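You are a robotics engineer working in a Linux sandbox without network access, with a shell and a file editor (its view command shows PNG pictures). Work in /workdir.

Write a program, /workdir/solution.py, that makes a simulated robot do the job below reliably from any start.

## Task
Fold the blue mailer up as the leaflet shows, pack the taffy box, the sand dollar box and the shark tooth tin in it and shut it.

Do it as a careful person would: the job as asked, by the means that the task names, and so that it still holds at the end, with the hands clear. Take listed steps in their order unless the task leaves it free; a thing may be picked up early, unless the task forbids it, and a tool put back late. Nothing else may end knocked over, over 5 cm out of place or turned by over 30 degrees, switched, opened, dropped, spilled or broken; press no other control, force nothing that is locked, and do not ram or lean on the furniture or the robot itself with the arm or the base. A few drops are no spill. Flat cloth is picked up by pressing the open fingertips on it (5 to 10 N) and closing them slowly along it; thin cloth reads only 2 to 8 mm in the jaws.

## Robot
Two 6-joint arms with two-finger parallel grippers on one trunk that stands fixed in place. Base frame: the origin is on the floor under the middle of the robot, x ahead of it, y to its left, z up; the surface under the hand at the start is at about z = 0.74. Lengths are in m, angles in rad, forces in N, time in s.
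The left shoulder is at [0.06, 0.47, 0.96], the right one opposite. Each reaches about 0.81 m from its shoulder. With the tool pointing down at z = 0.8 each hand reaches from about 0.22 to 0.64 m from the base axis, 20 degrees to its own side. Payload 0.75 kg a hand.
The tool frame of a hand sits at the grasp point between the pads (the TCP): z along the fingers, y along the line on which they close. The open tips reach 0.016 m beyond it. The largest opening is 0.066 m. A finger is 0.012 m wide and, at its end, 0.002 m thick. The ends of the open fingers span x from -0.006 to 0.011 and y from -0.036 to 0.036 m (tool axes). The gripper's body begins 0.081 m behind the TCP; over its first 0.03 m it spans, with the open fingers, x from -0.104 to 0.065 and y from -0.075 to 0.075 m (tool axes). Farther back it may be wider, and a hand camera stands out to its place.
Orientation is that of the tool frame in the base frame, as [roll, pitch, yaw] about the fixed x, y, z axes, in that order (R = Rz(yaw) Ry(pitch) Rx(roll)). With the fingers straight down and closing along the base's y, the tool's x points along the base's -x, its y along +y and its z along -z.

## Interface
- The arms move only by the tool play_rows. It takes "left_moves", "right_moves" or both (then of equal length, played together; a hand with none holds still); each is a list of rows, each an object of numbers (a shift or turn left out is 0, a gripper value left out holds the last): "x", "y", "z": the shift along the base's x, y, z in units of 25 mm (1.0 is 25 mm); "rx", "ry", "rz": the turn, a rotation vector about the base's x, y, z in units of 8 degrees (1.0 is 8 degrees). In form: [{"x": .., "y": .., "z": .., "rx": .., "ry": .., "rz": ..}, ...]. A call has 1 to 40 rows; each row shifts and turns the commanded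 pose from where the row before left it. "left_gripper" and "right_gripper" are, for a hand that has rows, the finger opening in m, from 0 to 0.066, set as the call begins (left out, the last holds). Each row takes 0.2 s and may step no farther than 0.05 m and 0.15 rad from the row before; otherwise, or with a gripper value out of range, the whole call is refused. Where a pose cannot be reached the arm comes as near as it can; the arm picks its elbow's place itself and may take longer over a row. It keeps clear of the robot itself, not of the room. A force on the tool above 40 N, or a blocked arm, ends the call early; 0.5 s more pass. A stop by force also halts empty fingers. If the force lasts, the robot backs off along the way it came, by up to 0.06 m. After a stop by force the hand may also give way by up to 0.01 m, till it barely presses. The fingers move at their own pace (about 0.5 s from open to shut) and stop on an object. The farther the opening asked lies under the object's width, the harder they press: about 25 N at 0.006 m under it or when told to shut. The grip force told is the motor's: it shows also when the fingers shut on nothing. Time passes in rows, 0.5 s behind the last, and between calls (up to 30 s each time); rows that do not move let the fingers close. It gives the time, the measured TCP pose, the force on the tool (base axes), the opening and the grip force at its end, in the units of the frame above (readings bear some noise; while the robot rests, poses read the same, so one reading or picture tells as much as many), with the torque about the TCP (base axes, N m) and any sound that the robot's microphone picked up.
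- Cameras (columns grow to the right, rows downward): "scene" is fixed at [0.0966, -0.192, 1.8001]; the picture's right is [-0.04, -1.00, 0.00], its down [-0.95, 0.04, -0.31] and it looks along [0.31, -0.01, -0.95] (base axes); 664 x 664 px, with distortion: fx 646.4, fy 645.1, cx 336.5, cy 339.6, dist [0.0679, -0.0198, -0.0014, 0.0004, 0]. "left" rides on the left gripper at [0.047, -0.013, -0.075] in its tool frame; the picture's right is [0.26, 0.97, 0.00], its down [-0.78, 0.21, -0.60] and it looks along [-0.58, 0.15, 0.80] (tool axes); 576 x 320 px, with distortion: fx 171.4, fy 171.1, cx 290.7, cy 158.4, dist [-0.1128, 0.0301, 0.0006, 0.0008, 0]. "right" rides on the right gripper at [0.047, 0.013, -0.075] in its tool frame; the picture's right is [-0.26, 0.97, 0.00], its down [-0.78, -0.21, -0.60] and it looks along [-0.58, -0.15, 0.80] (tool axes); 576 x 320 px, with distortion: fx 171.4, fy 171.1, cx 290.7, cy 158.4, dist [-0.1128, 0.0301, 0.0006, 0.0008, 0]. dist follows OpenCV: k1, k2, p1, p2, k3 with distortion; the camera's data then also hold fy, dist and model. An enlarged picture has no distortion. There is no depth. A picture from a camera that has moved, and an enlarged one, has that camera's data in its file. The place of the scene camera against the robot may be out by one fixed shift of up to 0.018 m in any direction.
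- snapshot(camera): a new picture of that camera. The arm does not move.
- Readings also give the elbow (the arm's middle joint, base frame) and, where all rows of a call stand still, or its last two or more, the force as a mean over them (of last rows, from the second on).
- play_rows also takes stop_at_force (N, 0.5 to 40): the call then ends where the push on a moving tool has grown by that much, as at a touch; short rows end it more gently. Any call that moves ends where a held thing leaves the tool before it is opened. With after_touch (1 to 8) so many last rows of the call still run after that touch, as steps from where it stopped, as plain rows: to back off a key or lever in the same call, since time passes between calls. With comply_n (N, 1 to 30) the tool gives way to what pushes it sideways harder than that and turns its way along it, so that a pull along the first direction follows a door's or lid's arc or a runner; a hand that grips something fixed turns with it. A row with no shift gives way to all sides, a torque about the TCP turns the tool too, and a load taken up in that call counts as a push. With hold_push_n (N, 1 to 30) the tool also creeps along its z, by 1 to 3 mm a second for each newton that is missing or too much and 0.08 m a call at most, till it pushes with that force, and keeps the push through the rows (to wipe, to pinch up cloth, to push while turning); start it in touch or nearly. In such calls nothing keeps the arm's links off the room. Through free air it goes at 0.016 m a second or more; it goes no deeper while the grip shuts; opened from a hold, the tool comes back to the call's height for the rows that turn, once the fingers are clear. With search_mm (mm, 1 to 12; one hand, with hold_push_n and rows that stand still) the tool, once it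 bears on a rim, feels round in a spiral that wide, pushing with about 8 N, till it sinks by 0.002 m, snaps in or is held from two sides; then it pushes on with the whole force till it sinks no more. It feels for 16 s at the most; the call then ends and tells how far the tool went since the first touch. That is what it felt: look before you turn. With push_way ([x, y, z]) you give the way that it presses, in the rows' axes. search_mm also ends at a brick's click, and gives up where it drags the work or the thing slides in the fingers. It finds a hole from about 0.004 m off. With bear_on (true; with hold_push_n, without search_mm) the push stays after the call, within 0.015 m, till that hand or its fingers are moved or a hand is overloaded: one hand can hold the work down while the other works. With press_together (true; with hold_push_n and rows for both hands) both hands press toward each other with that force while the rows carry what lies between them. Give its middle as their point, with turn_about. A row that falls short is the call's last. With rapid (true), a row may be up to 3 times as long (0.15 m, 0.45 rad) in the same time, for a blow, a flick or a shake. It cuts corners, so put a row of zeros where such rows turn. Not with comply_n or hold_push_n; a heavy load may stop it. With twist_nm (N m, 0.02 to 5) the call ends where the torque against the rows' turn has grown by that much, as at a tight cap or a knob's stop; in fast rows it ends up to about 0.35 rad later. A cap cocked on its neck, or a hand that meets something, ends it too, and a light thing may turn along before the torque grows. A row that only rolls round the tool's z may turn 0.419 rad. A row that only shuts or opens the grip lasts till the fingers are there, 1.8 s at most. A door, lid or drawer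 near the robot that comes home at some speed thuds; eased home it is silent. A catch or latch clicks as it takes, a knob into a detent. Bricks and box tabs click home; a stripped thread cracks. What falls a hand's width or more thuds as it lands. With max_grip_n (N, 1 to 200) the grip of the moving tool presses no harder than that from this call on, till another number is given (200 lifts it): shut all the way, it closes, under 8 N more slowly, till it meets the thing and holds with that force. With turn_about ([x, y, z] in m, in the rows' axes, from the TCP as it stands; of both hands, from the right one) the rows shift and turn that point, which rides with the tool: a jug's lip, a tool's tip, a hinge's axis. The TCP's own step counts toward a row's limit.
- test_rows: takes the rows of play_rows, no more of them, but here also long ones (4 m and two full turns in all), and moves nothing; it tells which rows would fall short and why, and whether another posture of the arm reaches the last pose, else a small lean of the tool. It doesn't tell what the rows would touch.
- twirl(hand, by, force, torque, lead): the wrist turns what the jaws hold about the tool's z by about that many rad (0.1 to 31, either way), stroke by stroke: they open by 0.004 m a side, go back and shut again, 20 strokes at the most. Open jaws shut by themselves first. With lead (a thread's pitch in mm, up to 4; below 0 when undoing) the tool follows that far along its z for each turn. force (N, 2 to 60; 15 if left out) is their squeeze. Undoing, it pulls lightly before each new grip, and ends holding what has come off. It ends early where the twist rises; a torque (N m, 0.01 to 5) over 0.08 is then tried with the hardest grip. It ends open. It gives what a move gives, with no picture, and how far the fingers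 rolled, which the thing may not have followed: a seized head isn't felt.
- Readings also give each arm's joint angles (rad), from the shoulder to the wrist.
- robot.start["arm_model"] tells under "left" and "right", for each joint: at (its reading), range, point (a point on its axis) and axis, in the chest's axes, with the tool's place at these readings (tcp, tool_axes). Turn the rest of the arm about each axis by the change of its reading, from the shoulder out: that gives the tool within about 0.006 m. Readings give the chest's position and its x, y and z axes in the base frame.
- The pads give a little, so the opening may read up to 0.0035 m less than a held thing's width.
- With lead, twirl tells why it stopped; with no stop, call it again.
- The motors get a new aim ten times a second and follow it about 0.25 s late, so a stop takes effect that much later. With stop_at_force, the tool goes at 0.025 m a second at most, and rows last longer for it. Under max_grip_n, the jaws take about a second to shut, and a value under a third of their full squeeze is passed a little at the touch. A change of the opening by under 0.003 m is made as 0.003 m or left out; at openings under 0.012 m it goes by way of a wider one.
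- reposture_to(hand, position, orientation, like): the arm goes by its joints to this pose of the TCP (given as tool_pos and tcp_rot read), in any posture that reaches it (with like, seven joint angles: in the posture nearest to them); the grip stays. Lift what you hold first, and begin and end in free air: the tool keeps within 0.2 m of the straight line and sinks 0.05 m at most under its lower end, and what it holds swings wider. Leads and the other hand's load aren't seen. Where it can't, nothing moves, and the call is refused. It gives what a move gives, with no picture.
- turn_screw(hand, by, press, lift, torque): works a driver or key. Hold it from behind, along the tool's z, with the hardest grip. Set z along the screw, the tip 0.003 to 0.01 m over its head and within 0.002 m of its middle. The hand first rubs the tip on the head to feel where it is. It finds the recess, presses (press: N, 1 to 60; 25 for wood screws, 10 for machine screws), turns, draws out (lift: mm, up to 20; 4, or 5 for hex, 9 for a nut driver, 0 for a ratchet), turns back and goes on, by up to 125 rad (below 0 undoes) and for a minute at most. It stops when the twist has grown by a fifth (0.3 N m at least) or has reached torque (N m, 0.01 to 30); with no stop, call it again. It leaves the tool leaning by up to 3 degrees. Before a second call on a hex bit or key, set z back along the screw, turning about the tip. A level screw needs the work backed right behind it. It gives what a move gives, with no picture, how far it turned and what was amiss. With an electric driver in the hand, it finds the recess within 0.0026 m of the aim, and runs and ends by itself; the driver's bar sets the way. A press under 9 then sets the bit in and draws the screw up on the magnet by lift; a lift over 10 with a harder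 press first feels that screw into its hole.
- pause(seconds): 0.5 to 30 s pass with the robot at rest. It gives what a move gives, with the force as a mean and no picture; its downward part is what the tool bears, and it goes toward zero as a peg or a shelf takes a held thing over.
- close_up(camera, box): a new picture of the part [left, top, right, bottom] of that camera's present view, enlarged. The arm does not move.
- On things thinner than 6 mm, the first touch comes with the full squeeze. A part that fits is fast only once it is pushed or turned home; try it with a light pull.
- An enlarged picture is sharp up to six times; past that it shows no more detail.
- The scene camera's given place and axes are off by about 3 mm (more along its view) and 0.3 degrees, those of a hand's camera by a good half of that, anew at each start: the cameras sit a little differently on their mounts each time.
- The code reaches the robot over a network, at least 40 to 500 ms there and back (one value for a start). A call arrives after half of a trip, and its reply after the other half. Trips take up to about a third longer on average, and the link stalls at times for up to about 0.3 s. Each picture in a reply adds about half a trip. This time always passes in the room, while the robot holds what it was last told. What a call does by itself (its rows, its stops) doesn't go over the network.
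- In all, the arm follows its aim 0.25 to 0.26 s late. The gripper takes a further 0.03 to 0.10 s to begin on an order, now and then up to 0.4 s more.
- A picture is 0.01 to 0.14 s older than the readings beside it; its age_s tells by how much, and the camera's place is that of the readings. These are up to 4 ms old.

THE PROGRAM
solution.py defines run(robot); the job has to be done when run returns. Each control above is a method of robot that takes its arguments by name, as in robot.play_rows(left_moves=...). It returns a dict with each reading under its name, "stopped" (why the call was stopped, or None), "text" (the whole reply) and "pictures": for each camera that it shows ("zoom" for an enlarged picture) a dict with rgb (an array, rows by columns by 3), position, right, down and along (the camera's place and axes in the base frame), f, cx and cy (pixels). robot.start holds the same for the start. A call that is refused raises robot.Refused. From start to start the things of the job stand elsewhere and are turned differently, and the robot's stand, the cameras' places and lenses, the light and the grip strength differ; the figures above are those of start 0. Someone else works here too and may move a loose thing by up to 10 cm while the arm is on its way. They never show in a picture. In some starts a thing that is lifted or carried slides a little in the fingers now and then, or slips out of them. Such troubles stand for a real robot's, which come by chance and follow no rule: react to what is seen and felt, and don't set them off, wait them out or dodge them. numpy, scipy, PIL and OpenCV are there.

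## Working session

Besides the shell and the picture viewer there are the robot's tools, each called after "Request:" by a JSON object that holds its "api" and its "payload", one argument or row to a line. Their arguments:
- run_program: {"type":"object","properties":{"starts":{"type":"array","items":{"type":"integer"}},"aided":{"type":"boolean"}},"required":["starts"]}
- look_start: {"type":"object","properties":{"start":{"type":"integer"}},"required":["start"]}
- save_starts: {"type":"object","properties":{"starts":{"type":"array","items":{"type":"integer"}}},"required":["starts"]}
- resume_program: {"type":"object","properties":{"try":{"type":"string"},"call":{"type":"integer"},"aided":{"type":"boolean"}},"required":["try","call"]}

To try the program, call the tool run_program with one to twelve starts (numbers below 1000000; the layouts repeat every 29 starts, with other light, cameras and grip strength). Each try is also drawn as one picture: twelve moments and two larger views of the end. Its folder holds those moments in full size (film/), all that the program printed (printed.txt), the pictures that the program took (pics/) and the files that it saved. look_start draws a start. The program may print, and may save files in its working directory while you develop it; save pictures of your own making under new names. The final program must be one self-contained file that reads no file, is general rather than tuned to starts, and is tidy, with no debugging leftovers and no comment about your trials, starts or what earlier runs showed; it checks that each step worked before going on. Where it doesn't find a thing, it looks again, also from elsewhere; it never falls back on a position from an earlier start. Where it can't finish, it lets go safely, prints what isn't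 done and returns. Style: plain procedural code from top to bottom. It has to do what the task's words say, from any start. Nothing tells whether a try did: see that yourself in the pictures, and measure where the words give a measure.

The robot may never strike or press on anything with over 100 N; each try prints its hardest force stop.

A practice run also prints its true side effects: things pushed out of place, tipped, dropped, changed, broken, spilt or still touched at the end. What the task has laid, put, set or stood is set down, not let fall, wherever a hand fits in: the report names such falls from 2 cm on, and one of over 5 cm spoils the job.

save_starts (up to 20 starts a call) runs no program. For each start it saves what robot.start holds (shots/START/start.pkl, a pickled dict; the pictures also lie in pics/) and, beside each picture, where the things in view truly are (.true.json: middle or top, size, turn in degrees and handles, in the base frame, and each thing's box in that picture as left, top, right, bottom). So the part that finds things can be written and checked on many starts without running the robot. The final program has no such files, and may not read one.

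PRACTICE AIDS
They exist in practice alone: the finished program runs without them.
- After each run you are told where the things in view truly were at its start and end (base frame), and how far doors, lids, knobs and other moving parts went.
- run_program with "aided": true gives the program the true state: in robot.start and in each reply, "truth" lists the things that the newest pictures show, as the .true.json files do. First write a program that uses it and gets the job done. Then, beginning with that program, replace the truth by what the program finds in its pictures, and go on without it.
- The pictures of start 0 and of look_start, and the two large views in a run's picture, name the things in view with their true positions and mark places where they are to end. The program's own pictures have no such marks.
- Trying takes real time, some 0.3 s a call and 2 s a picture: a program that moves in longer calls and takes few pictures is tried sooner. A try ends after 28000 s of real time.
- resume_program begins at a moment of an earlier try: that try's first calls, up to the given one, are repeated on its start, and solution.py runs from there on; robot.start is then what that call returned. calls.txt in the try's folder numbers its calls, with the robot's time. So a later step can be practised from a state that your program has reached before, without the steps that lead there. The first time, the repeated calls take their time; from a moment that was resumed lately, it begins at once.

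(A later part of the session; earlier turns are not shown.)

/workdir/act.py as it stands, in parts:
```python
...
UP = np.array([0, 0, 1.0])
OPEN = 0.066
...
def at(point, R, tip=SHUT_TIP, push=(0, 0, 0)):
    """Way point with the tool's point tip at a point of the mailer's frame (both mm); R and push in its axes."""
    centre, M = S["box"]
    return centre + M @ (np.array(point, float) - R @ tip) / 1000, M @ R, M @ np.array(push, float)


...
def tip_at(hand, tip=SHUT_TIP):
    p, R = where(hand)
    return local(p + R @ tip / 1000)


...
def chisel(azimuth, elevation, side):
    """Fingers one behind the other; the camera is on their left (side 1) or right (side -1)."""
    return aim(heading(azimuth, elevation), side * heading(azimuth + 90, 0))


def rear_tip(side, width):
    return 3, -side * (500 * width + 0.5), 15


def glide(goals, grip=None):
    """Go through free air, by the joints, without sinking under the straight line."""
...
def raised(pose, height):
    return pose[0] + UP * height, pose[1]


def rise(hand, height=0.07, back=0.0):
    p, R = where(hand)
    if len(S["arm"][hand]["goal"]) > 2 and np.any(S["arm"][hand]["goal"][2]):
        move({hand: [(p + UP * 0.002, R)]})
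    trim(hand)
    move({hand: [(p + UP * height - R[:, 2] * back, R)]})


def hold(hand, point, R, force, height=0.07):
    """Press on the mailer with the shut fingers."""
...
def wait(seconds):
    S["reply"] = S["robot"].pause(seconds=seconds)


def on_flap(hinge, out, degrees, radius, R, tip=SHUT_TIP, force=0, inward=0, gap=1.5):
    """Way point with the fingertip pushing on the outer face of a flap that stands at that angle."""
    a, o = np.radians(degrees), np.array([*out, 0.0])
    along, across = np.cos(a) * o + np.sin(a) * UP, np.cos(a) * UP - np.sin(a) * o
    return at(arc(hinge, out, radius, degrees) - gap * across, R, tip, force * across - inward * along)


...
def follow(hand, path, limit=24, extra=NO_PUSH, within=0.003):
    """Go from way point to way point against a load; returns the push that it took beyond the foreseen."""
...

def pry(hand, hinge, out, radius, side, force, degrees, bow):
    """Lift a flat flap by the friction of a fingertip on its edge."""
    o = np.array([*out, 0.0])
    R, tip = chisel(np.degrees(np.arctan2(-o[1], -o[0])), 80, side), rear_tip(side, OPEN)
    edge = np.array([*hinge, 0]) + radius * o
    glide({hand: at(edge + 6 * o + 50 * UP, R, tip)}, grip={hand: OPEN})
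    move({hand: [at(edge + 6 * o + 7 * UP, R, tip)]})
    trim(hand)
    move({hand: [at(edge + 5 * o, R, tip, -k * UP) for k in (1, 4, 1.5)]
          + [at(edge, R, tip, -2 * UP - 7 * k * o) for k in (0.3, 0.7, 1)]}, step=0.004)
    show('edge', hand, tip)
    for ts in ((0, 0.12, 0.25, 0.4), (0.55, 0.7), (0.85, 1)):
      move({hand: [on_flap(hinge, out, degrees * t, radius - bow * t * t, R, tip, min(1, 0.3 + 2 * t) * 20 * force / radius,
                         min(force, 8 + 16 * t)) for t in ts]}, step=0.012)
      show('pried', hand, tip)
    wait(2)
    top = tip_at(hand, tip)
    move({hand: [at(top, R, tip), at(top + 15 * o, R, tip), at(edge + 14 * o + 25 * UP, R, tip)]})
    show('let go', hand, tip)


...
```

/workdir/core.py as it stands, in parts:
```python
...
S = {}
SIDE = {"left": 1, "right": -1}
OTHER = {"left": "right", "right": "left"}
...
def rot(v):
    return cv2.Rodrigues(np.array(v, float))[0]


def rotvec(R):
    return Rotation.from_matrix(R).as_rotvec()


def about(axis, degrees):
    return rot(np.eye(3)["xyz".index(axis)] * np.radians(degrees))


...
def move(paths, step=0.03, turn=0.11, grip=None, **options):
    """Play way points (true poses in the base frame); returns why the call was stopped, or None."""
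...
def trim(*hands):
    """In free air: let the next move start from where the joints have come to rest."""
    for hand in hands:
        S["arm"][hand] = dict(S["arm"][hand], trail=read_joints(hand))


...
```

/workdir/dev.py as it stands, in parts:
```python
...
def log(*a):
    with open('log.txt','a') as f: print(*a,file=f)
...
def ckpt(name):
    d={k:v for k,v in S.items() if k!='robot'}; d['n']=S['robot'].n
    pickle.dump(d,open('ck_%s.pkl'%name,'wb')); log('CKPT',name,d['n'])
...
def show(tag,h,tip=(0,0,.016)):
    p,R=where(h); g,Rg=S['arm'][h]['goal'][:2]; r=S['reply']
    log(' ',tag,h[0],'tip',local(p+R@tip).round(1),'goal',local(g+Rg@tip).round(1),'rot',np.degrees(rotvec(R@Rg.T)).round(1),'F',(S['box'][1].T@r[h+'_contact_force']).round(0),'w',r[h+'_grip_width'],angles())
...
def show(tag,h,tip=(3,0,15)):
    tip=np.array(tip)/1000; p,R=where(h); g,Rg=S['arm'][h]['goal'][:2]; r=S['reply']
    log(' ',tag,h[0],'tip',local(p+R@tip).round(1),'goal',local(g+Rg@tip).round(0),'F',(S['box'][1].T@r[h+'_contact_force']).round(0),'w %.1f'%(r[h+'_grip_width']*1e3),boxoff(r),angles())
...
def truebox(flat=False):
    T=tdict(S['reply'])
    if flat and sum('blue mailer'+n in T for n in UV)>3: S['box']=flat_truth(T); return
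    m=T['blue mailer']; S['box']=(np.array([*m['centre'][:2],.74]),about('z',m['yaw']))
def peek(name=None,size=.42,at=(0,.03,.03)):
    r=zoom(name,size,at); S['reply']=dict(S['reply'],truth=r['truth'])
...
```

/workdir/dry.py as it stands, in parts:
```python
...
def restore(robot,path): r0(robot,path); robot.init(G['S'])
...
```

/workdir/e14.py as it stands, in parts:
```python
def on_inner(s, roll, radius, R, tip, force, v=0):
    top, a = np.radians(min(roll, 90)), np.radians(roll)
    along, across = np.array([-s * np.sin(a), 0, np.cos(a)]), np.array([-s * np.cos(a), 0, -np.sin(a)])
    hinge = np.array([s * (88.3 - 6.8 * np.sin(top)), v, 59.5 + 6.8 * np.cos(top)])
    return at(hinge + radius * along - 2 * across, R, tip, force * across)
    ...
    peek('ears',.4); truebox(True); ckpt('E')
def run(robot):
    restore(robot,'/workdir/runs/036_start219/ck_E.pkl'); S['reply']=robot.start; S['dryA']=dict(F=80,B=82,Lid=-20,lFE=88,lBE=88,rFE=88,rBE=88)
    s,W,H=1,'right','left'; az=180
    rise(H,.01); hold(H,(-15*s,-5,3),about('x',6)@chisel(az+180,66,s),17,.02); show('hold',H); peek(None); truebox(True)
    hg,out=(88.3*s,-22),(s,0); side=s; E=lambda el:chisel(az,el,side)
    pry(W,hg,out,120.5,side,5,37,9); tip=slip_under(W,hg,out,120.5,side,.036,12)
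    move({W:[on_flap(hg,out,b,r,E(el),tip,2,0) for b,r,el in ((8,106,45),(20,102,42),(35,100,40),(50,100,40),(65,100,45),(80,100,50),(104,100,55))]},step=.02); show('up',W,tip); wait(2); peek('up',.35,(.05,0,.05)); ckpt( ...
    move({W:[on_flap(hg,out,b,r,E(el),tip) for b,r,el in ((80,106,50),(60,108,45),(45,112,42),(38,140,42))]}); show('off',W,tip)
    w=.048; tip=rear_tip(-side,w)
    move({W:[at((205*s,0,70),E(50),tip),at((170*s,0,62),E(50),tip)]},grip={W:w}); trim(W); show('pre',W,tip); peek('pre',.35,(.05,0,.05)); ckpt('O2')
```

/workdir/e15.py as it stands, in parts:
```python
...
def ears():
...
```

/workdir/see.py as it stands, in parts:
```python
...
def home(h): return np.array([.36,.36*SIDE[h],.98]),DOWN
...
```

Request:
{"api": "resume_program", "payload": {
  "try": "036_start219",
  "call": 222,
  "aided": true
}}

```text
start 219: the program ran to its end; ended at 456 s after 40 calls; force stops 0; side effects: shore mailer right side is still touched; shore mailer right inner is still touched; picture: runs/038_start219/film.png
truly, at the start (base frame, m): blue mailer middle [0.371, -0.011, 0.741], turned -85.0 degrees; taffy box middle [0.487, 0.23, 0.748], turned 107.0 degrees; blue mailer inside top [0.375, -0.011, 0.743], turned -85.0 degrees; sand dollar box middle [0.391, -0.309, 0.748], turned -140.0 degrees; shark tooth tin middle [0.523, -0.211, 0.748], turned 101.0 degrees; blue mailer left wall top middle [0.359, 0.138, 0.741], turned to -0.0 degrees (shut 90.0, open 0.0); blue mailer left outer wall middle [0.362, 0.106, 0.741], turned to -0.0 degrees (shut 90.0, open 0.0); blue mailer left back ear middle [0.441, 0.103, 0.741], turned to 0.0 degrees (shut 90.0, open 0.0); blue mailer left inner wall middle [0.356, 0.17,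 0.741], turned to -0.0 degrees (shut 90.0, open 0.0); blue mailer left front ear middle [0.284, 0.089, 0.741], turned to -0.0 degrees (shut 90.0, open 0.0); blue mailer left lid wing middle [0.522, 0.1, 0.741], turned to 0.0 degrees (shut 90.0, open 0.0); blue mailer back wall middle [0.452, -0.004, 0.741], turned to -0.0 degrees (shut 90.0, open 0.0); blue mailer front wall middle [0.292, -0.018, 0.741], turned to 0.0 degrees (shut 90.0, open 0.0); blue mailer lid middle [0.53, 0.002, 0.741], turned to -0.0 degrees (shut 90.0, open 0.0); blue mailer right front ear middle [0.302, -0.125, 0.741], turned to -0.0 degrees (shut 90.0, open 0.0); blue mailer right wall top middle [0.384, -0.16, 0.741], turned to -0.0 degrees (shut 90.0, open 0.0)
truly, at the end (base frame, m): blue mailer middle [0.344, -0.013, 0.798], turned -83.0 degrees; taffy box middle [0.42, 0.422, 0.748], turned 90.0 degrees; blue mailer inside top [0.348, -0.013, 0.795], turned -83.0 degrees; sand dollar box middle [0.343, -0.431, 0.748], turned -180.0 degrees; shark tooth tin middle [0.459, -0.432, 0.748], turned 75.0 degrees; blue mailer right inner wall middle [0.385, -0.075, 0.829], turned to 122.8 degrees (shut 90.0, open 0.0); blue mailer right wall top middle [0.404, -0.089, 0.843], turned to 22.9 degrees (shut 90.0, open 0.0); blue mailer right outer wall middle [0.378, -0.095, 0.824], turned to 89.8 degrees (shut 90.0, open 0.0); blue mailer right front ear middle [0.359, -0.091, 0.855], turned to 89.5 degrees (shut 90.0, open 0.0); blue mailer right back ear middle [0.406, -0.092, 0.793], turned to 89.4 degrees (shut 90.0, open 0.0); blue mailer left front ear middle [0.337, 0.08, 0.837], turned to 81.8 degrees (shut 90.0, open 0.0); blue mailer front wall middle [0.331, -0.008, 0.861],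 turned to 75.1 degrees (shut 90.0, open 0.0); blue mailer back wall middle [0.403, -0.009, 0.763], turned to 67.4 degrees (shut 90.0, open 0.0); blue mailer left outer wall middle [0.33, 0.103, 0.786], turned to 1.7 degrees (shut 90.0, open 0.0); blue mailer right lid wing middle [0.492, -0.096, 0.772], turned to -0.0 degrees (shut 90.0, open 0.0); blue mailer left wall top middle [0.327, 0.135, 0.783], turned to 0.3 degrees (shut 90.0, open 0.0)
truly, parts that move: blue mailer left wall top turns from 90 (shut) to 0 (open) degrees: -0 at the start, -0 to 0.3 on the way, 0.3 at the end; blue mailer left outer wall turns from 90 (shut) to 0 (open) degrees: -0 at the start, -0 to 1.7 on the way, 1.7 at the end; blue mailer left back ear turns from 90 (shut) to 0 (open) degrees: 0 at the start, 0 to 87.3 on the way, 87.1 at the end; blue mailer left inner wall turns from 90 (shut) to 0 (open) degrees: -0 at the start, -0 to -0 on the way, -0 at the end; blue mailer left front ear turns from 90 (shut) to 0 (open) degrees: -0 at the start, -0 to 89.9 on the way, 81.8 at the end; blue mailer left lid wing turns from 90 (shut) to 0 (open) degrees: 0 at the start, 0 to 0 on the way, 0 at the end; blue mailer back wall turns from 90 (shut) to 0 (open) degrees: -0 at the start, -0 to 68 on the way, 67.4 at the end; blue mailer front wall turns from 90 (shut) to 0 (open) degrees: 0 at the start, 0 to 75.5 on the way, 75.1 at the end
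```

```bash
cd /workdir && ./V 4 400 | sed 's/lBE=[0-9]* lFE=[0-9]* //'
```

```text
  hold l tip [-14.2  -5.6   3.4] goal [-15.  -5.   3.] F [ 5.  5. 20.] w 0.0 box(-1 -0 1 y-0 t0) B=68 F=75 Lid=-20 rBE=88 rFE=95
None box d(-1 -0 1) yaw -0 tilt 0 B=68 F=75 rBE=88 rFE=95
  edge r tip [207.3 -22.4   0.6] goal [209. -22.   0.] F [10. -4.  2.] w 65.9 box(-1 0 1 y0 t0) B=68 F=75 Lid=-20 rBE=88 rFE=95
  pried r tip [204.2 -21.7  19.4] goal [206. -22.  19.] F [10. -3. -7.] w 65.9 box(-1 0 1 y0 t0) B=68 F=75 Lid=-20 rBE=88 rFE=95 rI=9.5 rT=9.3
  pried r tip [197.9 -21.8  33.2] goal [200. -22.  33.] F [10. -3. -5.] w 65.9 box(-1 0 1 y0 t0) B=68 F=75 Lid=-20 rBE=88 rFE=95 rI=18 rT=15
  pried r tip [188.  -21.8  45. ] goal [191. -22.  44.] F [ 6.  0. -4.] w 65.9 box(-1 0 1 y0 t0) B=68 F=75 Lid=-20 rBE=88 rFE=95 rI=34 rT=15
  let go r tip [221.1 -20.8  25.6] goal [223. -22.  25.] F [-2.  2.  5.] w 65.8 box(-1 0 1 y0 t0) B=68 F=75 Lid=-20 rBE=88 rFE=95 rI=16
  under r tip [213.1 -19.4   3.9] goal [213. -22.   3.] F [ 4. -5.  6.] w 35.8 box(-1 0 1 y0 t0) B=68 F=75 Lid=-20 rBE=88 rFE=95 rI=16
  under r tip [207.1 -19.5   3.9] goal [207. -22.   3.] F [ 4. -4.  5.] w 35.8 box(-1 0 1 y0 t0) B=68 F=75 Lid=-20 rBE=88 rFE=95 rI=16
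  under r tip [201.4 -20.1   4.4] goal [201. -22.   3.] F [ 3. -5.  5.] w 35.8 box(-1 0 1 y0 t0) B=68 F=75 Lid=-20 rBE=88 rFE=95 rI=16
  under r tip [195.9 -18.8   6.3] goal [196. -22.   5.] F [ 2. -3. -2.] w 35.8 box(-1 0 1 y0 t0) B=68 F=75 Lid=-20 rBE=88 rFE=95 rI=16
  up r tip [ 65.  -21.5  99.8] goal [ 66. -22.  99.] F [ 8. -8.  2.] w 35.8 box(-1 0 1 y0 t0) B=68 F=75 rBE=89 rFE=95 rI=27 rO=89 rT=7.5
CKPT O 243
  off r tip [199.6 -20.9  87.2] goal [200. -22.  87.] F [-5.  8. -7.] w 35.8 box(-1 0 1 y0 t0) B=68 F=75 Lid=-20 rBE=88 rFE=95 rI=18 rO=47 rT=1.4
  pre r tip [171.    1.2  63.3] goal [170.   0.  62.] F [ 4. -6.  5.] w 47.8 box(-1 0 1 y0 t0) B=68 F=75 Lid=-20 rBE=88 rFE=95 rI=18 rO=47 rT=1.4
CKPT O2 245
  o85 r tip [ 96.7  -1.2 103.4] goal [ 99.   0. 101.] F [ 7. -6.  2.] w 47.8 box(-1 0 1 y0 t0) B=68 F=75 rBE=88 rFE=95 rI=19 rO=77 rT=2.4
  roll20 r tip [ 71.4  -4.3 102.1] goal [ 76.   0. 100.] F [ 7. -7.  3.] w 47.8 box(-1 0 1 y0 t0) B=68 F=75 rBE=89 rFE=95 rI=21 rO=90 rT=3.7
  roll45 r tip [56.8 -2.9 91.3] goal [59. -0. 91.] F [ 7. -6.  5.] w 48.0 box(-2 0 1 y0 t0) B=68 F=75 rBE=95 rFE=97 rI=34 rO=92 rT=11
  roll65 r tip [49.  -2.4 78.5] goal [50.  0. 79.] F [ 7. -6.  4.] w 48.2 box(-2 0 1 y0 t0) B=68 F=75 rBE=97 rFE=101 rI=50 rO=93 rT=17
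  roll85 r tip [47.1 -2.2 62.1] goal [46. -0. 65.] F [ 7. -7.  4.] w 48.0 box(-2 0 1 y0 t0) B=68 F=75 rBE=96 rFE=100 rI=78 rO=93 rT=17
roll box d(-2 0 1) yaw 0 tilt 0 B=68 F=75 Lid=-20 rBE=96 rFE=100 rI=80 rO=93 rT=17
CKPT R 251
  alone r tip [47.4 -2.3 60.9] goal [46. -0. 65.] F [ 8. -7.  3.] w 47.8 box(-2 0 1 y0 t0) B=68 F=75 Lid=-20 rBE=96 rFE=100 rI=81 rO=93 rT=17
  roll100 r tip [49.1 -1.4 50.9] goal [46. -0. 55.] F [10. -8.  4.] w 47.8 box(-2 0 1 y0 t0) B=68 F=75 Lid=-20 rBE=96 rFE=100 rI=98 rO=93 rT=17
  roll112 r tip [49.5  0.4 42.4] goal [45.  0. 47.] F [10. -8.  3.] w 47.8 box(-2 0 1 y0 t0) B=68 F=75 Lid=-20 rBE=95 rFE=98 rI=110 rO=92 rT=16
  roll122 r tip [50.1  0.3 33.8] goal [44.  0. 38.] F [ 8. -6.  4.] w 47.8 box(-2 0 1 y0 t0) B=68 F=75 Lid=-20 rBE=91 rFE=94 rI=120 rO=91 rT=16
  roll130 r tip [49.   1.1 25.9] goal [43.  0. 30.] F [ 3. -3.  4.] w 47.8 box(-2 0 1 y0 t0) B=68 F=75 Lid=-20 rBE=89 rFE=90 rI=126 rO=90 rT=15
roll box d(-2 0 1) yaw 0 tilt 0 B=68 F=75 Lid=-20 rBE=89 rFE=90 rI=126 rO=90 rT=15
CKPT R2 258
  pinch r tip [81.2 -1.  24.5] goal [85.  0. 18.] F [-2.  1.  8.] w 23.4 box(4 -1 1 y0 t0) B=68 F=75 Lid=-20 rBE=90 rFE=90 rI=124 rO=90 rT=32
_finger_force: 18.4
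right_joint angles: [0.904, 0.742, 0.0, 1.391, -0.017, 0.956, 0.981]
right_elbow: [0.213, -0.2762, 1.1409]
right joints allow a turn about the tool's z of: [2.094, -4.014]
chest position: [-0.0, -0.0001, 0.96]
chest axes: [[1.0, 0.0, 0.0001], [0.0, 1.0, 0.0], [-0.0001, 0.0, 1.0]]
pinch box d(4 -1 1) yaw 0 tilt 0 B=68 F=76 Lid=-20 rBE=90 rFE=90 rI=124 rO=90 rT=32
  open r tip [85.2 -0.2 88.6] goal [85.  0. 90.] F [-2.  1. -8.] w 28.5 box(17 -36 58 y8 t54) B=67 F=75 lO=1.7 rBE=89 rFE=90 rI=123 rO=90 rT=23
open box d(17 -36 58) yaw 8 tilt 54 B=67 F=75 lO=2 rBE=89 rFE=90 rI=123 rO=90 rT=23
CKPT S1 262
```

View /workdir/m0.png

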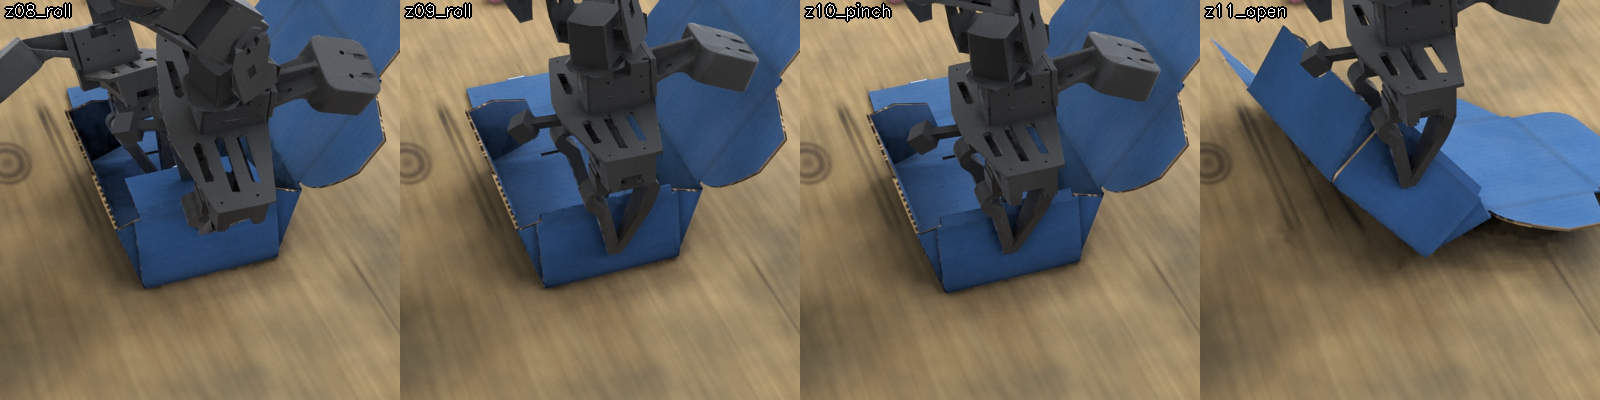

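```bash
cd /workdir
python3 - <<'E'
s=open('e14.py').read()
head=s[:s.index('def run(')]
open('e16.py','w').write(head+'''def run(robot):
    restore(robot,'/workdir/runs/038_start219/ck_O2.pkl'); S['reply']=robot.start; S['dryA']=dict(F=80,B=82,Lid=-20,lFE=88,lBE=88,rFE=88,rBE=88)
    s,W,H=1,'right','left'; az=180
    hg,out=(88.3*s,-22),(s,0); side=s; E=lambda el:chisel(az,el,side)
    w=.048; tip=rear_tip(-side,w)
    move({W:[on_flap((88.3*s,0),out,b,r,E(50),tip,2) for b,r in ((45,90),(60,84),(75,80),(85,80))]}); show('o85',W,tip)
    for roll,r,el in ((30,15,50),(55,15,55),(80,15,60),(105,16,66)):
        move({W:[on_inner(s,roll,r,E(el),tip,9)]},step=.015); show('roll%d'%roll,W,tip)
    ckpt('R')
    rise(H,.05,.1); show('alone',W,tip)
    for roll,r,el,f in ((108,26,78,6),(114,38,90,4.5),(122,43,90,4),(130,48,90,4)):
        move({W:[on_inner(s,roll,r,E(el),tip,f)]},step=.015); show('roll%d'%roll,W,tip)
    ckpt('R2')
    move({W:[at((u*s,0,w_),E(90),(3,0,15),-2*UP) for u,w_ in ((70,27),(76,25),(82,22),(85,20),(85,18),(85,18))]},grip={W:0},max_grip_n=24); show('pinch',W); log({k:v for k,v in S['reply'].items() if 'sound' in k or 'force' in k},list(S['reply']))
    peek('pinch',.3,(.05,0,.05))
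    move({W:[at((85*s,0,18),E(90))]*2},grip={W:.05},max_grip_n=200); show('open',W)
    move({W:[at((85*s,0,100),E(90))]}); peek('open',.3,(.05,0,.05)); ckpt('S1')
''')
E
./mk core.py dev.py see.py geo.py act.py items.py e16.py; python3 dry.py | grep -v box
```

```text
dry: calls 14 time 16
```

Request:
{"api": "resume_program", "payload": {
  "try": "038_start219",
  "call": 245,
  "aided": true
}}

```text
start 219: the program ran to its end; ended at 455 s after 16 calls; force stops 0; side effects: none; picture: runs/039_start219/film.png
truly, at the start (base frame, m): blue mailer middle [0.371, -0.011, 0.741], turned -85.0 degrees; taffy box middle [0.487, 0.23, 0.748], turned 107.0 degrees; blue mailer inside top [0.375, -0.011, 0.743], turned -85.0 degrees; sand dollar box middle [0.391, -0.309, 0.748], turned -140.0 degrees; shark tooth tin middle [0.523, -0.211, 0.748], turned 101.0 degrees; blue mailer left wall top middle [0.359, 0.138, 0.741], turned to -0.0 degrees (shut 90.0, open 0.0); blue mailer left outer wall middle [0.362, 0.106, 0.741], turned to -0.0 degrees (shut 90.0, open 0.0); blue mailer left back ear middle [0.441, 0.103, 0.741], turned to 0.0 degrees (shut 90.0, open 0.0); blue mailer left inner wall middle [0.356, 0.17, 0.741], turned to -0.0 degrees (shut 90.0, open 0.0); blue mailer left front ear middle [0.284, 0.089, 0.741], turned to -0.0 degrees (shut 90.0, open 0.0); blue mailer left lid wing middle [0.522, 0.1, 0.741], turned to 0.0 degrees (shut 90.0, open 0.0); blue mailer back wall middle [0.452, -0.004, 0.741], turned to -0.0 degrees (shut 90.0, open 0.0); blue mailer front wall middle [0.292, -0.018, 0.741], turned to 0.0 degrees (shut 90.0, open 0.0); blue mailer lid middle [0.53, 0.002, 0.741], turned to -0.0 degrees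 (shut 90.0, open 0.0); blue mailer right front ear middle [0.302, -0.125, 0.741], turned to -0.0 degrees (shut 90.0, open 0.0); blue mailer right wall top middle [0.384, -0.16, 0.741], turned to -0.0 degrees (shut 90.0, open 0.0)
truly, at the end (base frame, m): blue mailer middle [0.367, 0.002, 0.741], turned -92.0 degrees; taffy box middle [0.42, 0.422, 0.748], turned 90.0 degrees; blue mailer inside top [0.371, 0.002, 0.743], turned -92.0 degrees; sand dollar box middle [0.343, -0.431, 0.748], turned -180.0 degrees; shark tooth tin middle [0.459, -0.432, 0.748], turned 75.0 degrees; blue mailer right inner wall middle [0.363, -0.102, 0.812], turned to 55.1 degrees (shut 90.0, open 0.0); blue mailer right wall top middle [0.363, -0.124, 0.79], turned to 33.2 degrees (shut 90.0, open 0.0); blue mailer right back ear middle [0.405, -0.086, 0.776], turned to 85.3 degrees (shut 90.0, open 0.0); blue mailer right lid wing middle [0.471, -0.1, 0.832], turned to -0.0 degrees (shut 90.0, open 0.0); blue mailer right outer wall middle [0.363, -0.105, 0.764], turned to 50.9 degrees (shut 90.0, open 0.0); blue mailer right front ear middle [0.327, -0.084, 0.774], turned to 86.0 degrees (shut 90.0, open 0.0); blue mailer lid middle [0.475, -0.002, 0.832], turned to -20.9 degrees (shut 90.0, open 0.0); blue mailer back wall middle [0.429, 0.0, 0.768], turned to 67.7 degrees (shut 90.0, open 0.0); blue mailer left front ear middle [0.333, 0.091, 0.774], turned to 81.8 degrees (shut 90.0, open 0.0); blue mailer left back ear middle [0.411, 0.086, 0.776], turned to 87.1 degrees (shut 90.0, open 0.0); blue mailer left lid wing middle [0.478, 0.096, 0.832], turned to 0.0 degrees (shut 90.0, open 0.0)
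truly, parts that move: blue mailer left wall top turns from 90 (shut) to 0 (open) degrees: -0 at the start, -0 to -0 on the way, -0 at the end; blue mailer left outer wall turns from 90 (shut) to 0 (open) degrees: -0 at the start, -0 to 0.2 on the way, 0.2 at the end; blue mailer left back ear turns from 90 (shut) to 0 (open) degrees: 0 at the start, 0 to 87.3 on the way, 87.1 at the end; blue mailer left inner wall turns from 90 (shut) to 0 (open) degrees: -0 at the start, -0 to -0 on the way, -0 at the end; blue mailer left front ear turns from 90 (shut) to 0 (open) degrees: -0 at the start, -0 to 89.9 on the way, 81.8 at the end; blue mailer left lid wing turns from 90 (shut) to 0 (open) degrees: 0 at the start, 0 to 0 on the way, 0 at the end; blue mailer back wall turns from 90 (shut) to 0 (open) degrees: -0 at the start, -0 to 68 on the way, 67.7 at the end; blue mailer front wall turns from 90 (shut) to 0 (open) degrees: 0 at the start, 0 to 75.6 on the way, 75.6 at the end
```

```bash
cd /workdir && ./V 4 400 | sed 's/lBE=[0-9]* lFE=[0-9]* //'
```

```text
  o85 r tip [95.4  0.  82.8] goal [97.  0. 81.] F [ 7. -5.  4.] w 47.8 box(-1 0 1 y0 t0) B=68 F=75 Lid=-20 rBE=88 rFE=95 rI=18 rO=81 rT=1.6
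  roll30 r tip [74.4 -5.5 79.6] goal [79. -0. 79.] F [ 7. -6.  5.] w 47.7 box(-1 0 1 y0 t0) B=68 F=75 Lid=-20 rBE=100 rFE=106 rI=22 rO=94 rT=5.7
  roll55 r tip [67.1 -5.6 73.9] goal [72. -0. 74.] F [ 8. -6.  9.] w 48.3 box(-2 0 1 y0 t0) B=68 F=75 Lid=-20 rBE=103 rFE=111 rI=37 rO=95 rT=17
  roll80 r tip [66.5 -5.5 61. ] goal [67.  0. 65.] F [ 6. -6.  6.] w 48.3 box(-2 0 1 y0 t0) B=68 F=75 Lid=-20 rBE=94 rFE=97 rI=41 rO=90 rT=62
  roll105 r tip [66.9 -4.7 54.1] goal [66.  0. 57.] F [ 4. -8.  9.] w 48.5 box(-2 0 1 y0 t0) B=68 F=75 Lid=-20 rBE=94 rFE=95 rI=64 rO=90 rT=64
CKPT R 250
  alone r tip [68.  -4.3 50.8] goal [66.  0. 57.] F [ 3. -5.  6.] w 48.3 box(-2 0 1 y0 t0) B=68 F=75 Lid=-20 rBE=88 rFE=89 rI=74 rO=88 rT=63
  roll108 r tip [61.6 -1.8 46.8] goal [56.  0. 53.] F [ 8. -7.  4.] w 47.8 box(-1 0 1 y0 t0) B=68 F=75 Lid=-20 rBE=88 rFE=88 rI=72 rO=87 rT=62
  roll114 r tip [52.   0.3 40.8] goal [46.  0. 46.] F [11. -8.  3.] w 47.8 box(-1 0 1 y0 t0) B=68 F=75 Lid=-20 rBE=88 rFE=88 rI=69 rO=87 rT=61
  roll122 r tip [48.6  2.1 34.4] goal [44.  0. 38.] F [10. -8.  4.] w 47.8 box(-1 0 1 y0 t0) B=68 F=75 Lid=-20 rBE=88 rFE=89 rI=72 rO=87 rT=62
  roll130 r tip [48.1  2.7 27.7] goal [43.  0. 30.] F [ 4. -3.  5.] w 47.8 box(-1 0 1 y0 t0) B=68 F=75 Lid=-20 rBE=88 rFE=89 rI=78 rO=88 rT=61
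CKPT R2 256
  pinch r tip [80.7 -1.6 23.5] goal [85.  0. 18.] F [-4.  1.  9.] w 20.3 box(2 -4 1 y0 t0) B=68 F=76 Lid=-20 rBE=89 rFE=89 rI=109 rO=89 rT=53
{'left_contact_force': [6.4, -7.2, -3.9], 'left_finger_force': 24.4, 'right_contact_force': [0.8, 3.5, 9.2], 'right_finger_force': 20.4} ['stopped', 'text', 'clock', 'left_tool_pos', 'left_tcp_rot', 'left_contact_force', 'left_wrist_torque', 'left_grip_width', 'left_finger_force', 'left_joint angles', 'left_elbow', 'right_tool_pos', 'right_tcp_rot', 'right_contact_force', 'right_wrist_torque', 'right_grip_width', 'right_finger_force', 'right_joint angles', 'right_elbow', "right joints allow a turn about the tool's z of", 'chest position', 'chest axes', 'truth', 'pictures']
pinch box d(2 -4 1) yaw 0 tilt 0 B=68 F=76 Lid=-20 rBE=89 rFE=89 rI=110 rO=89 rT=53
  open r tip [81.9 -0.7 23. ] goal [85.  0. 18.] F [-4.  2. -2.] w 50.1 box(5 -4 1 y0 t0) B=68 F=76 Lid=-20 rBE=89 rFE=89 rI=95 rO=88 rT=48
open box d(2 -14 1) yaw -1 tilt 0 B=68 Lid=-21 rBE=85 rFE=86 rI=55 rO=51 rT=33
CKPT S1 261
```

```bash
cd /workdir
python3 - <<'E'
s=open('act.py').read()
s=s[:s.index('def pry(')].rstrip()+'\n'
open('act.py','w').write(s)
open('fold.py','w').write('''

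def pry(hand, hinge, out, radius, side, force, lift, degrees, bow=0):
    """Raise a flat flap by the friction of a fingertip on its edge, till its crease keeps some of the bend."""
    o = np.array([*out, 0.0])
    R, tip = chisel(np.degrees(np.arctan2(-o[1], -o[0])), 80, side), rear_tip(side, OPEN)
    edge = np.array([*hinge, 0]) + radius * o
    glide({hand: at(edge + 6 * o + 50 * UP, R, tip)}, grip={hand: OPEN})
    move({hand: [at(edge + 6 * o + 7 * UP, R, tip)]})
    trim(hand)
    move({hand: [at(edge + 5 * o, R, tip, -k * UP) for k in (1, 4, 1.5)]
          + [at(edge, R, tip, -2 * UP - 7 * k * o) for k in (0.3, 0.7, 1)]}, step=0.004)
    move({hand: [on_flap(hinge, out, degrees * t, radius - bow * t * t, R, tip, min(1, 0.3 + 2 * t) * lift,
                         min(force, 8 + 16 * t)) for t in (0, 0.12, 0.25, 0.4, 0.55, 0.7, 0.85, 1)]}, step=0.012)
    show('pried', hand, tip)
    wait(1.5)
    top = tip_at(hand, tip)
    move({hand: [at(top, R, tip), at(top + 15 * o, R, tip), at(edge + 14 * o + 25 * UP, R, tip)]})
    show('let go', hand, tip)


def slip_under(hand, hinge, out, radius, side, depth):
    """Bring the rear fingertip under the raised edge of a flap."""
    o = np.array([*out, 0.0])
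    R, tip = chisel(np.degrees(np.arctan2(-o[1], -o[0])), 45, side), rear_tip(side, 0.036)
    edge = np.array([*hinge, 2.5]) + radius * o
    move({hand: [at(edge + 14 * o + 18 * UP, R, tip), at(edge + 9 * o + 4 * UP, R, tip)]}, grip={hand: 0.036})
    trim(hand)
    move({hand: [at(edge + 5 * o, R, tip), at(edge - 4 * o, R, tip), at(edge - depth * o + UP, R, tip, -2 * o)]}, step=0.004)
    show('under', hand, tip)
    return tip


def fold_front(front, back):
    s = SIDE[front]
    hinge, out = (22 * s, -51.5), (0, -1)
    hold(back, (22 * s, 32, 3), chisel(-90, 50, s), 17)
    look()
    pry(front, hinge, out, 58, -s, 13, 4.5, 35)
    tip = slip_under(front, hinge, out, 58, -s, 8)
    R = chisel(90, 50, -s)
    move({front: [on_flap(hinge, out, b, 51, R, tip, 4, np.interp(b, (0, 60, 100, 130), (5, 0, 0, 1.2)),
                          np.interp(b, (0, 50), (5, 1.5))) for b in range(15, 140, 10)]
          + [on_flap(hinge, out, 144, 51, R, tip, 9, 2), on_flap(hinge, out, 147, 51, R, tip, 13, 3)]}, step=0.012)
    show('over', front, tip)
    wait(9)
    show('held', front, tip)
    move({front: [on_flap(hinge, out, b, 51, R, tip) for b in (125, 105, 85, 65)] + [at((22 * s, -95, 75), R, tip)]}, step=0.02)
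    show('back', front, tip)
    rise(back, 0.1, 0.05)
    rise(front)


def fold_back(front, back):
    s = SIDE[front]
    hinge, out = (0, 51.5), (0, 1)
    hold(front, (0, 5, 3), chisel(90, 72, -s), 17, 0.09)
    look()
    pry(back, hinge, out, 208.8, s, 9, 1.25, 25, 3)
    tip = slip_under(back, hinge, out, 208.8, s, 12)
    lean = lambda elevation: chisel(-90, elevation, s)
    move({back: [on_flap(hinge, out, b, r, lean(e), tip, 1.8, 2) for b, r, e in
                 ((5, 193, 45), (12, 185, 40), (20, 180, 38), (35, 180, 38), (50, 180, 48), (65, 180, 60))]})
    show('up', back, tip)
    wait(2)
    move({back: [on_flap(hinge, out, b, r, lean(e), tip) for b, r, e in ((50, 185, 48), (38, 195, 42), (36, 235, 42))]})
    show('off', back, tip)
    move({back: [at((0, 270, 60), lean(28))]}, grip={back: 0})
    move({back: [at((0, 170, 45), lean(25))]})
    move({back: [on_flap(hinge, out, b, r, lean(25), force=f) for b, r, f in
                 ((40, 125, 2), (55, 115, 3), (68, 100, 3), (76, 50, 5), (92, 48, 8), (105, 48, 14))]}, step=0.02)
    follow(back, [on_flap(hinge, out, 118, 48, lean(27), force=16, inward=1.5)], within=0.006)
    wait(2)
    show('held', back)
    move({back: [on_flap(hinge, out, b, 47, lean(25)) for b in (100, 80, 60)]}, step=0.02)
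    show('back', back)
    rise(front, 0.08)
    look()
    ckpt('B1')
    R = chisel(90, 27, -s)
    on_front = lambda b, f=0: on_flap((0, -51.5), (0, -1), b, 42, R, force=f, inward=f / 3)
    glide({front: at((0, -90, 90), R)})
    move({front: [at((0, -72, 45), R)]})
    trim(front)
    move({front: [on_front(b, f) for b, f in ((80, 0), (90, 3), (102, 6), (110, 7), (112, 7), (115, 7), (118, 7), (118, 7))],
          back: [on_flap(hinge, out, b, 48, lean(e), force=f, inward=f / 3) for b, e, f in
                 ((68, 25, 0), (78, 25, 3), (90, 25, 5), (110, 25, 6), (125, 30, 6), (138, 38, 7), (146, 42, 13), (149, 43, 18))]},
         step=0.012)
    show('over', back); show('stop', front)
    wait(9)
    show('held', back)
    move({front: [on_front(b) for b in (112, 105, 85, 70)] + [at((0, -90, 70), R)],
          back: [on_flap(hinge, out, b, 50, lean(25)) for b in (125, 105, 85, 70)]
          + [at((0, 170, 45), lean(25)), at((0, 250, 60), lean(25))]}, step=0.02)
    show('back', back)


def carry(hand, goal, side):
    """Take the mailer by its front wall and slide it to a pose."""
    R, point = chisel(90, 84, side), (-30 * side, -55, 33)
    glide({hand: raised(at(point, R), 0.06)}, grip={hand: 0.04})
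    move({hand: [raised(at(point, R), 0.01)]})
    trim(hand)
    move({hand: [at(point, R)]})
    move({hand: [at(point, R)] * 4}, grip={hand: 0}, max_grip_n=12)
    show('gripped',hand)
    centre, M = S["box"]
    spin, path = rotvec(goal[1] @ M.T), []
    for t in np.linspace(0, 1, 9):
        S["box"] = centre + t * (goal[0] - centre), rot(t * spin) @ M
        path.append(raised(at(point, R), 0.001))
    move({hand: path + [at(point, R)]}, step=0.02, turn=0.09)
    show('carried',hand)
    move({hand: [at(point, R)] * 3}, grip={hand: 0.04}, max_grip_n=200)
    move({hand: [raised(at(point, R), 0.11)]})


def on_ear(s, end, wall, degrees, R, force, height=14):
    a = np.radians(degrees)
    along, across = np.array([s * np.cos(a), 0, np.sin(a)]), np.array([-s * np.sin(a), 0, np.cos(a)])
    Q = about("x", end * wall)
    point = np.array([0, end * 51.5, 1.5]) + Q @ (np.array([s * 84.8, end * height, 0]) + 36 * along - 2.5 * across)
    return at(point, R, push=force * Q @ across)


def fold_ears(hand):
    s = -SIDE[hand]
    azimuth = 90 + 90 * s
    glide({hand: at((170 * s, 0, 90), chisel(azimuth, 45, s))}, grip={hand: 0})
    hold(OTHER[hand], (38 * s, -3, 3), about("x", 6) @ chisel(azimuth + 180, 63, s), 17, 0.08)
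    for end in (-1, 1):
        lean = lambda b: about("x", 12) @ chisel(azimuth - s * end * np.interp(b, (60, 150), (0, 15)), 46, s)
        move({hand: [at((160 * s, 0, 35), lean(0)), at((155 * s, end * 75, 25), lean(0)), on_ear(s, end, 85, -30, lean(0), 0)]})
        trim(hand)
        move({hand: [on_ear(s, end, 85, b, lean(b), np.interp(b, (-5, 15), (0, 2.5)), np.interp(b, (55, 95, 146), (12, 19, 10)))
                     for b in (-5, 15, 35, 55, 75, 95, 115, 132, 146)]}, step=0.012)
        show('ear', hand)
        wait(2)
        move({hand: [on_ear(s, end, 85, b, lean(b), 0, 10) for b in (130, 105, 80, 60)]}, step=0.02)
        show('back', hand)
    move({hand: [at((160 * s, 20, 70), lean(0))]})


def on_inner(s, roll, radius, R, tip, force, v=0):
    top, a = np.radians(min(roll, 90)), np.radians(roll)
    along, across = np.array([-s * np.sin(a), 0, np.cos(a)]), np.array([-s * np.cos(a), 0, -np.sin(a)])
    hinge = np.array([s * (88.3 - 6.8 * np.sin(top)), v, 59.5 + 6.8 * np.cos(top)])
    return at(hinge + radius * along - 2 * across, R, tip, force * across)
''')
open('dev.py','a').write('''
def look():
    peek(None); truebox(True)
''')
open('e17.py','w').write('''def run(robot):
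    restore(robot,'/workdir/runs/019_start219/ck_A.pkl'); S['reply']=robot.start
    fold_front('left','right'); ckpt('F')
    fold_back('left','right'); look(); ckpt('B')
    glide({'right':home('right')})
    carry('left',(np.array([.38,0,.74]),about('z',-90)),-1); look(); ckpt('PB')
    fold_ears('left'); rise('right',.1); rise('left',.1); look()
    fold_ears('right'); look(); ckpt('E')
''')
E
./mk core.py dev.py see.py geo.py act.py items.py fold.py e17.py; python3 dry.py
```

```text
3 ['fold_front:687', 'hold:533'] {'r low': 7}
13 ['fold_front:700', 'rise:522'] {'r low': 1}
30 ['run:802', 'fold_back:720'] {'gap': (-1, 'rail/f+')}
31 ['fold_back:722', 'follow:569'] {'gap': (0, 'rail/f+')}
32 ['fold_back:722', 'follow:569'] {'gap': (-4, 'rail/f+')}
dry: calls 73 time 207
```

Request:
{"api": "resume_program", "payload": {
  "try": "019_start219",
  "call": 123,
  "aided": true
}}

```text
start 219: the program ran to its end; ended at 400 s after 90 calls; force stops 0; side effects: shore mailer is still touched; picture: runs/040_start219/film.png
truly, at the start (base frame, m): blue mailer middle [0.371, -0.011, 0.741], turned -85.0 degrees; taffy box middle [0.487, 0.23, 0.748], turned 107.0 degrees; blue mailer inside top [0.375, -0.011, 0.743], turned -85.0 degrees; sand dollar box middle [0.391, -0.309, 0.748], turned -140.0 degrees; shark tooth tin middle [0.523, -0.211, 0.748], turned 101.0 degrees; blue mailer left wall top middle [0.359, 0.138, 0.741], turned to -0.0 degrees (shut 90.0, open 0.0); blue mailer left outer wall middle [0.362, 0.106, 0.741], turned to -0.0 degrees (shut 90.0, open 0.0); blue mailer left back ear middle [0.441, 0.103, 0.741], turned to 0.0 degrees (shut 90.0, open 0.0); blue mailer left inner wall middle [0.356, 0.17,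 0.741], turned to -0.0 degrees (shut 90.0, open 0.0); blue mailer left front ear middle [0.284, 0.089, 0.741], turned to -0.0 degrees (shut 90.0, open 0.0); blue mailer left lid wing middle [0.522, 0.1, 0.741], turned to 0.0 degrees (shut 90.0, open 0.0); blue mailer back wall middle [0.452, -0.004, 0.741], turned to -0.0 degrees (shut 90.0, open 0.0); blue mailer front wall middle [0.292, -0.018, 0.741], turned to 0.0 degrees (shut 90.0, open 0.0); blue mailer lid middle [0.53, 0.002, 0.741], turned to -0.0 degrees (shut 90.0, open 0.0); blue mailer right front ear middle [0.302, -0.125, 0.741], turned to -0.0 degrees (shut 90.0, open 0.0); blue mailer right wall top middle [0.384, -0.16, 0.741], turned to -0.0 degrees (shut 90.0, open 0.0)
truly, at the end (base frame, m): blue mailer middle [0.38, -0.057, 0.741], turned -89.0 degrees; taffy box middle [0.42, 0.422, 0.748], turned 90.0 degrees; blue mailer inside top [0.384, -0.057, 0.743], turned -89.0 degrees; sand dollar box middle [0.343, -0.431, 0.748], turned -180.0 degrees; shark tooth tin middle [0.462, -0.433, 0.748], turned 75.0 degrees; blue mailer front wall middle [0.323, -0.058, 0.77], turned to 79.2 degrees (shut 90.0, open 0.0); blue mailer right inner wall middle [0.384, -0.238, 0.742], turned to -0.0 degrees (shut 90.0, open 0.0); blue mailer back wall middle [0.453, -0.056, 0.762], turned to 44.1 degrees (shut 90.0, open 0.0); blue mailer right wall top middle [0.383, -0.207, 0.742], turned to 0.1 degrees (shut 90.0, open 0.0); blue mailer right outer wall middle [0.383, -0.175, 0.742], turned to 0.1 degrees (shut 90.0, open 0.0); blue mailer right back ear middle [0.439, -0.148, 0.776], turned to 72.6 degrees (shut 90.0, open 0.0); blue mailer right front ear middle [0.318, -0.165, 0.767], turned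 to -19.9 degrees (shut 90.0, open 0.0); blue mailer left back ear middle [0.435, 0.036, 0.776], turned to 70.6 degrees (shut 90.0, open 0.0); blue mailer left front ear middle [0.328, 0.048, 0.77], turned to 18.5 degrees (shut 90.0, open 0.0); blue mailer right lid wing middle [0.521, -0.152, 0.804], turned to -0.0 degrees (shut 90.0, open 0.0); blue mailer left outer wall middle [0.378, 0.06, 0.742], turned to 0.1 degrees (shut 90.0, open 0.0)
truly, parts that move: blue mailer left wall top turns from 90 (shut) to 0 (open) degrees: -0 at the start, -0 to 0.3 on the way, 0.2 at the end; blue mailer left outer wall turns from 90 (shut) to 0 (open) degrees: -0 at the start, -0 to 0.2 on the way, 0.1 at the end; blue mailer left back ear turns from 90 (shut) to 0 (open) degrees: 0 at the start, -7.5 to 128.2 on the way, 70.6 at the end; blue mailer left inner wall turns from 90 (shut) to 0 (open) degrees: -0 at the start, -0 to -0 on the way, -0 at the end; blue mailer left front ear turns from 90 (shut) to 0 (open) degrees: -0 at the start, -40.1 to 18.5 on the way, 18.5 at the end; blue mailer left lid wing turns from 90 (shut) to 0 (open) degrees: 0 at the start, 0 to 0 on the way, 0 at the end; blue mailer back wall turns from 90 (shut) to 0 (open) degrees: -0 at the start, -0 to 113.9 on the way, 44.1 at the end; blue mailer front wall turns from 90 (shut) to 0 (open) degrees: 0 at the start, 0 to 149.8 on the way, 79.2 at the end
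```

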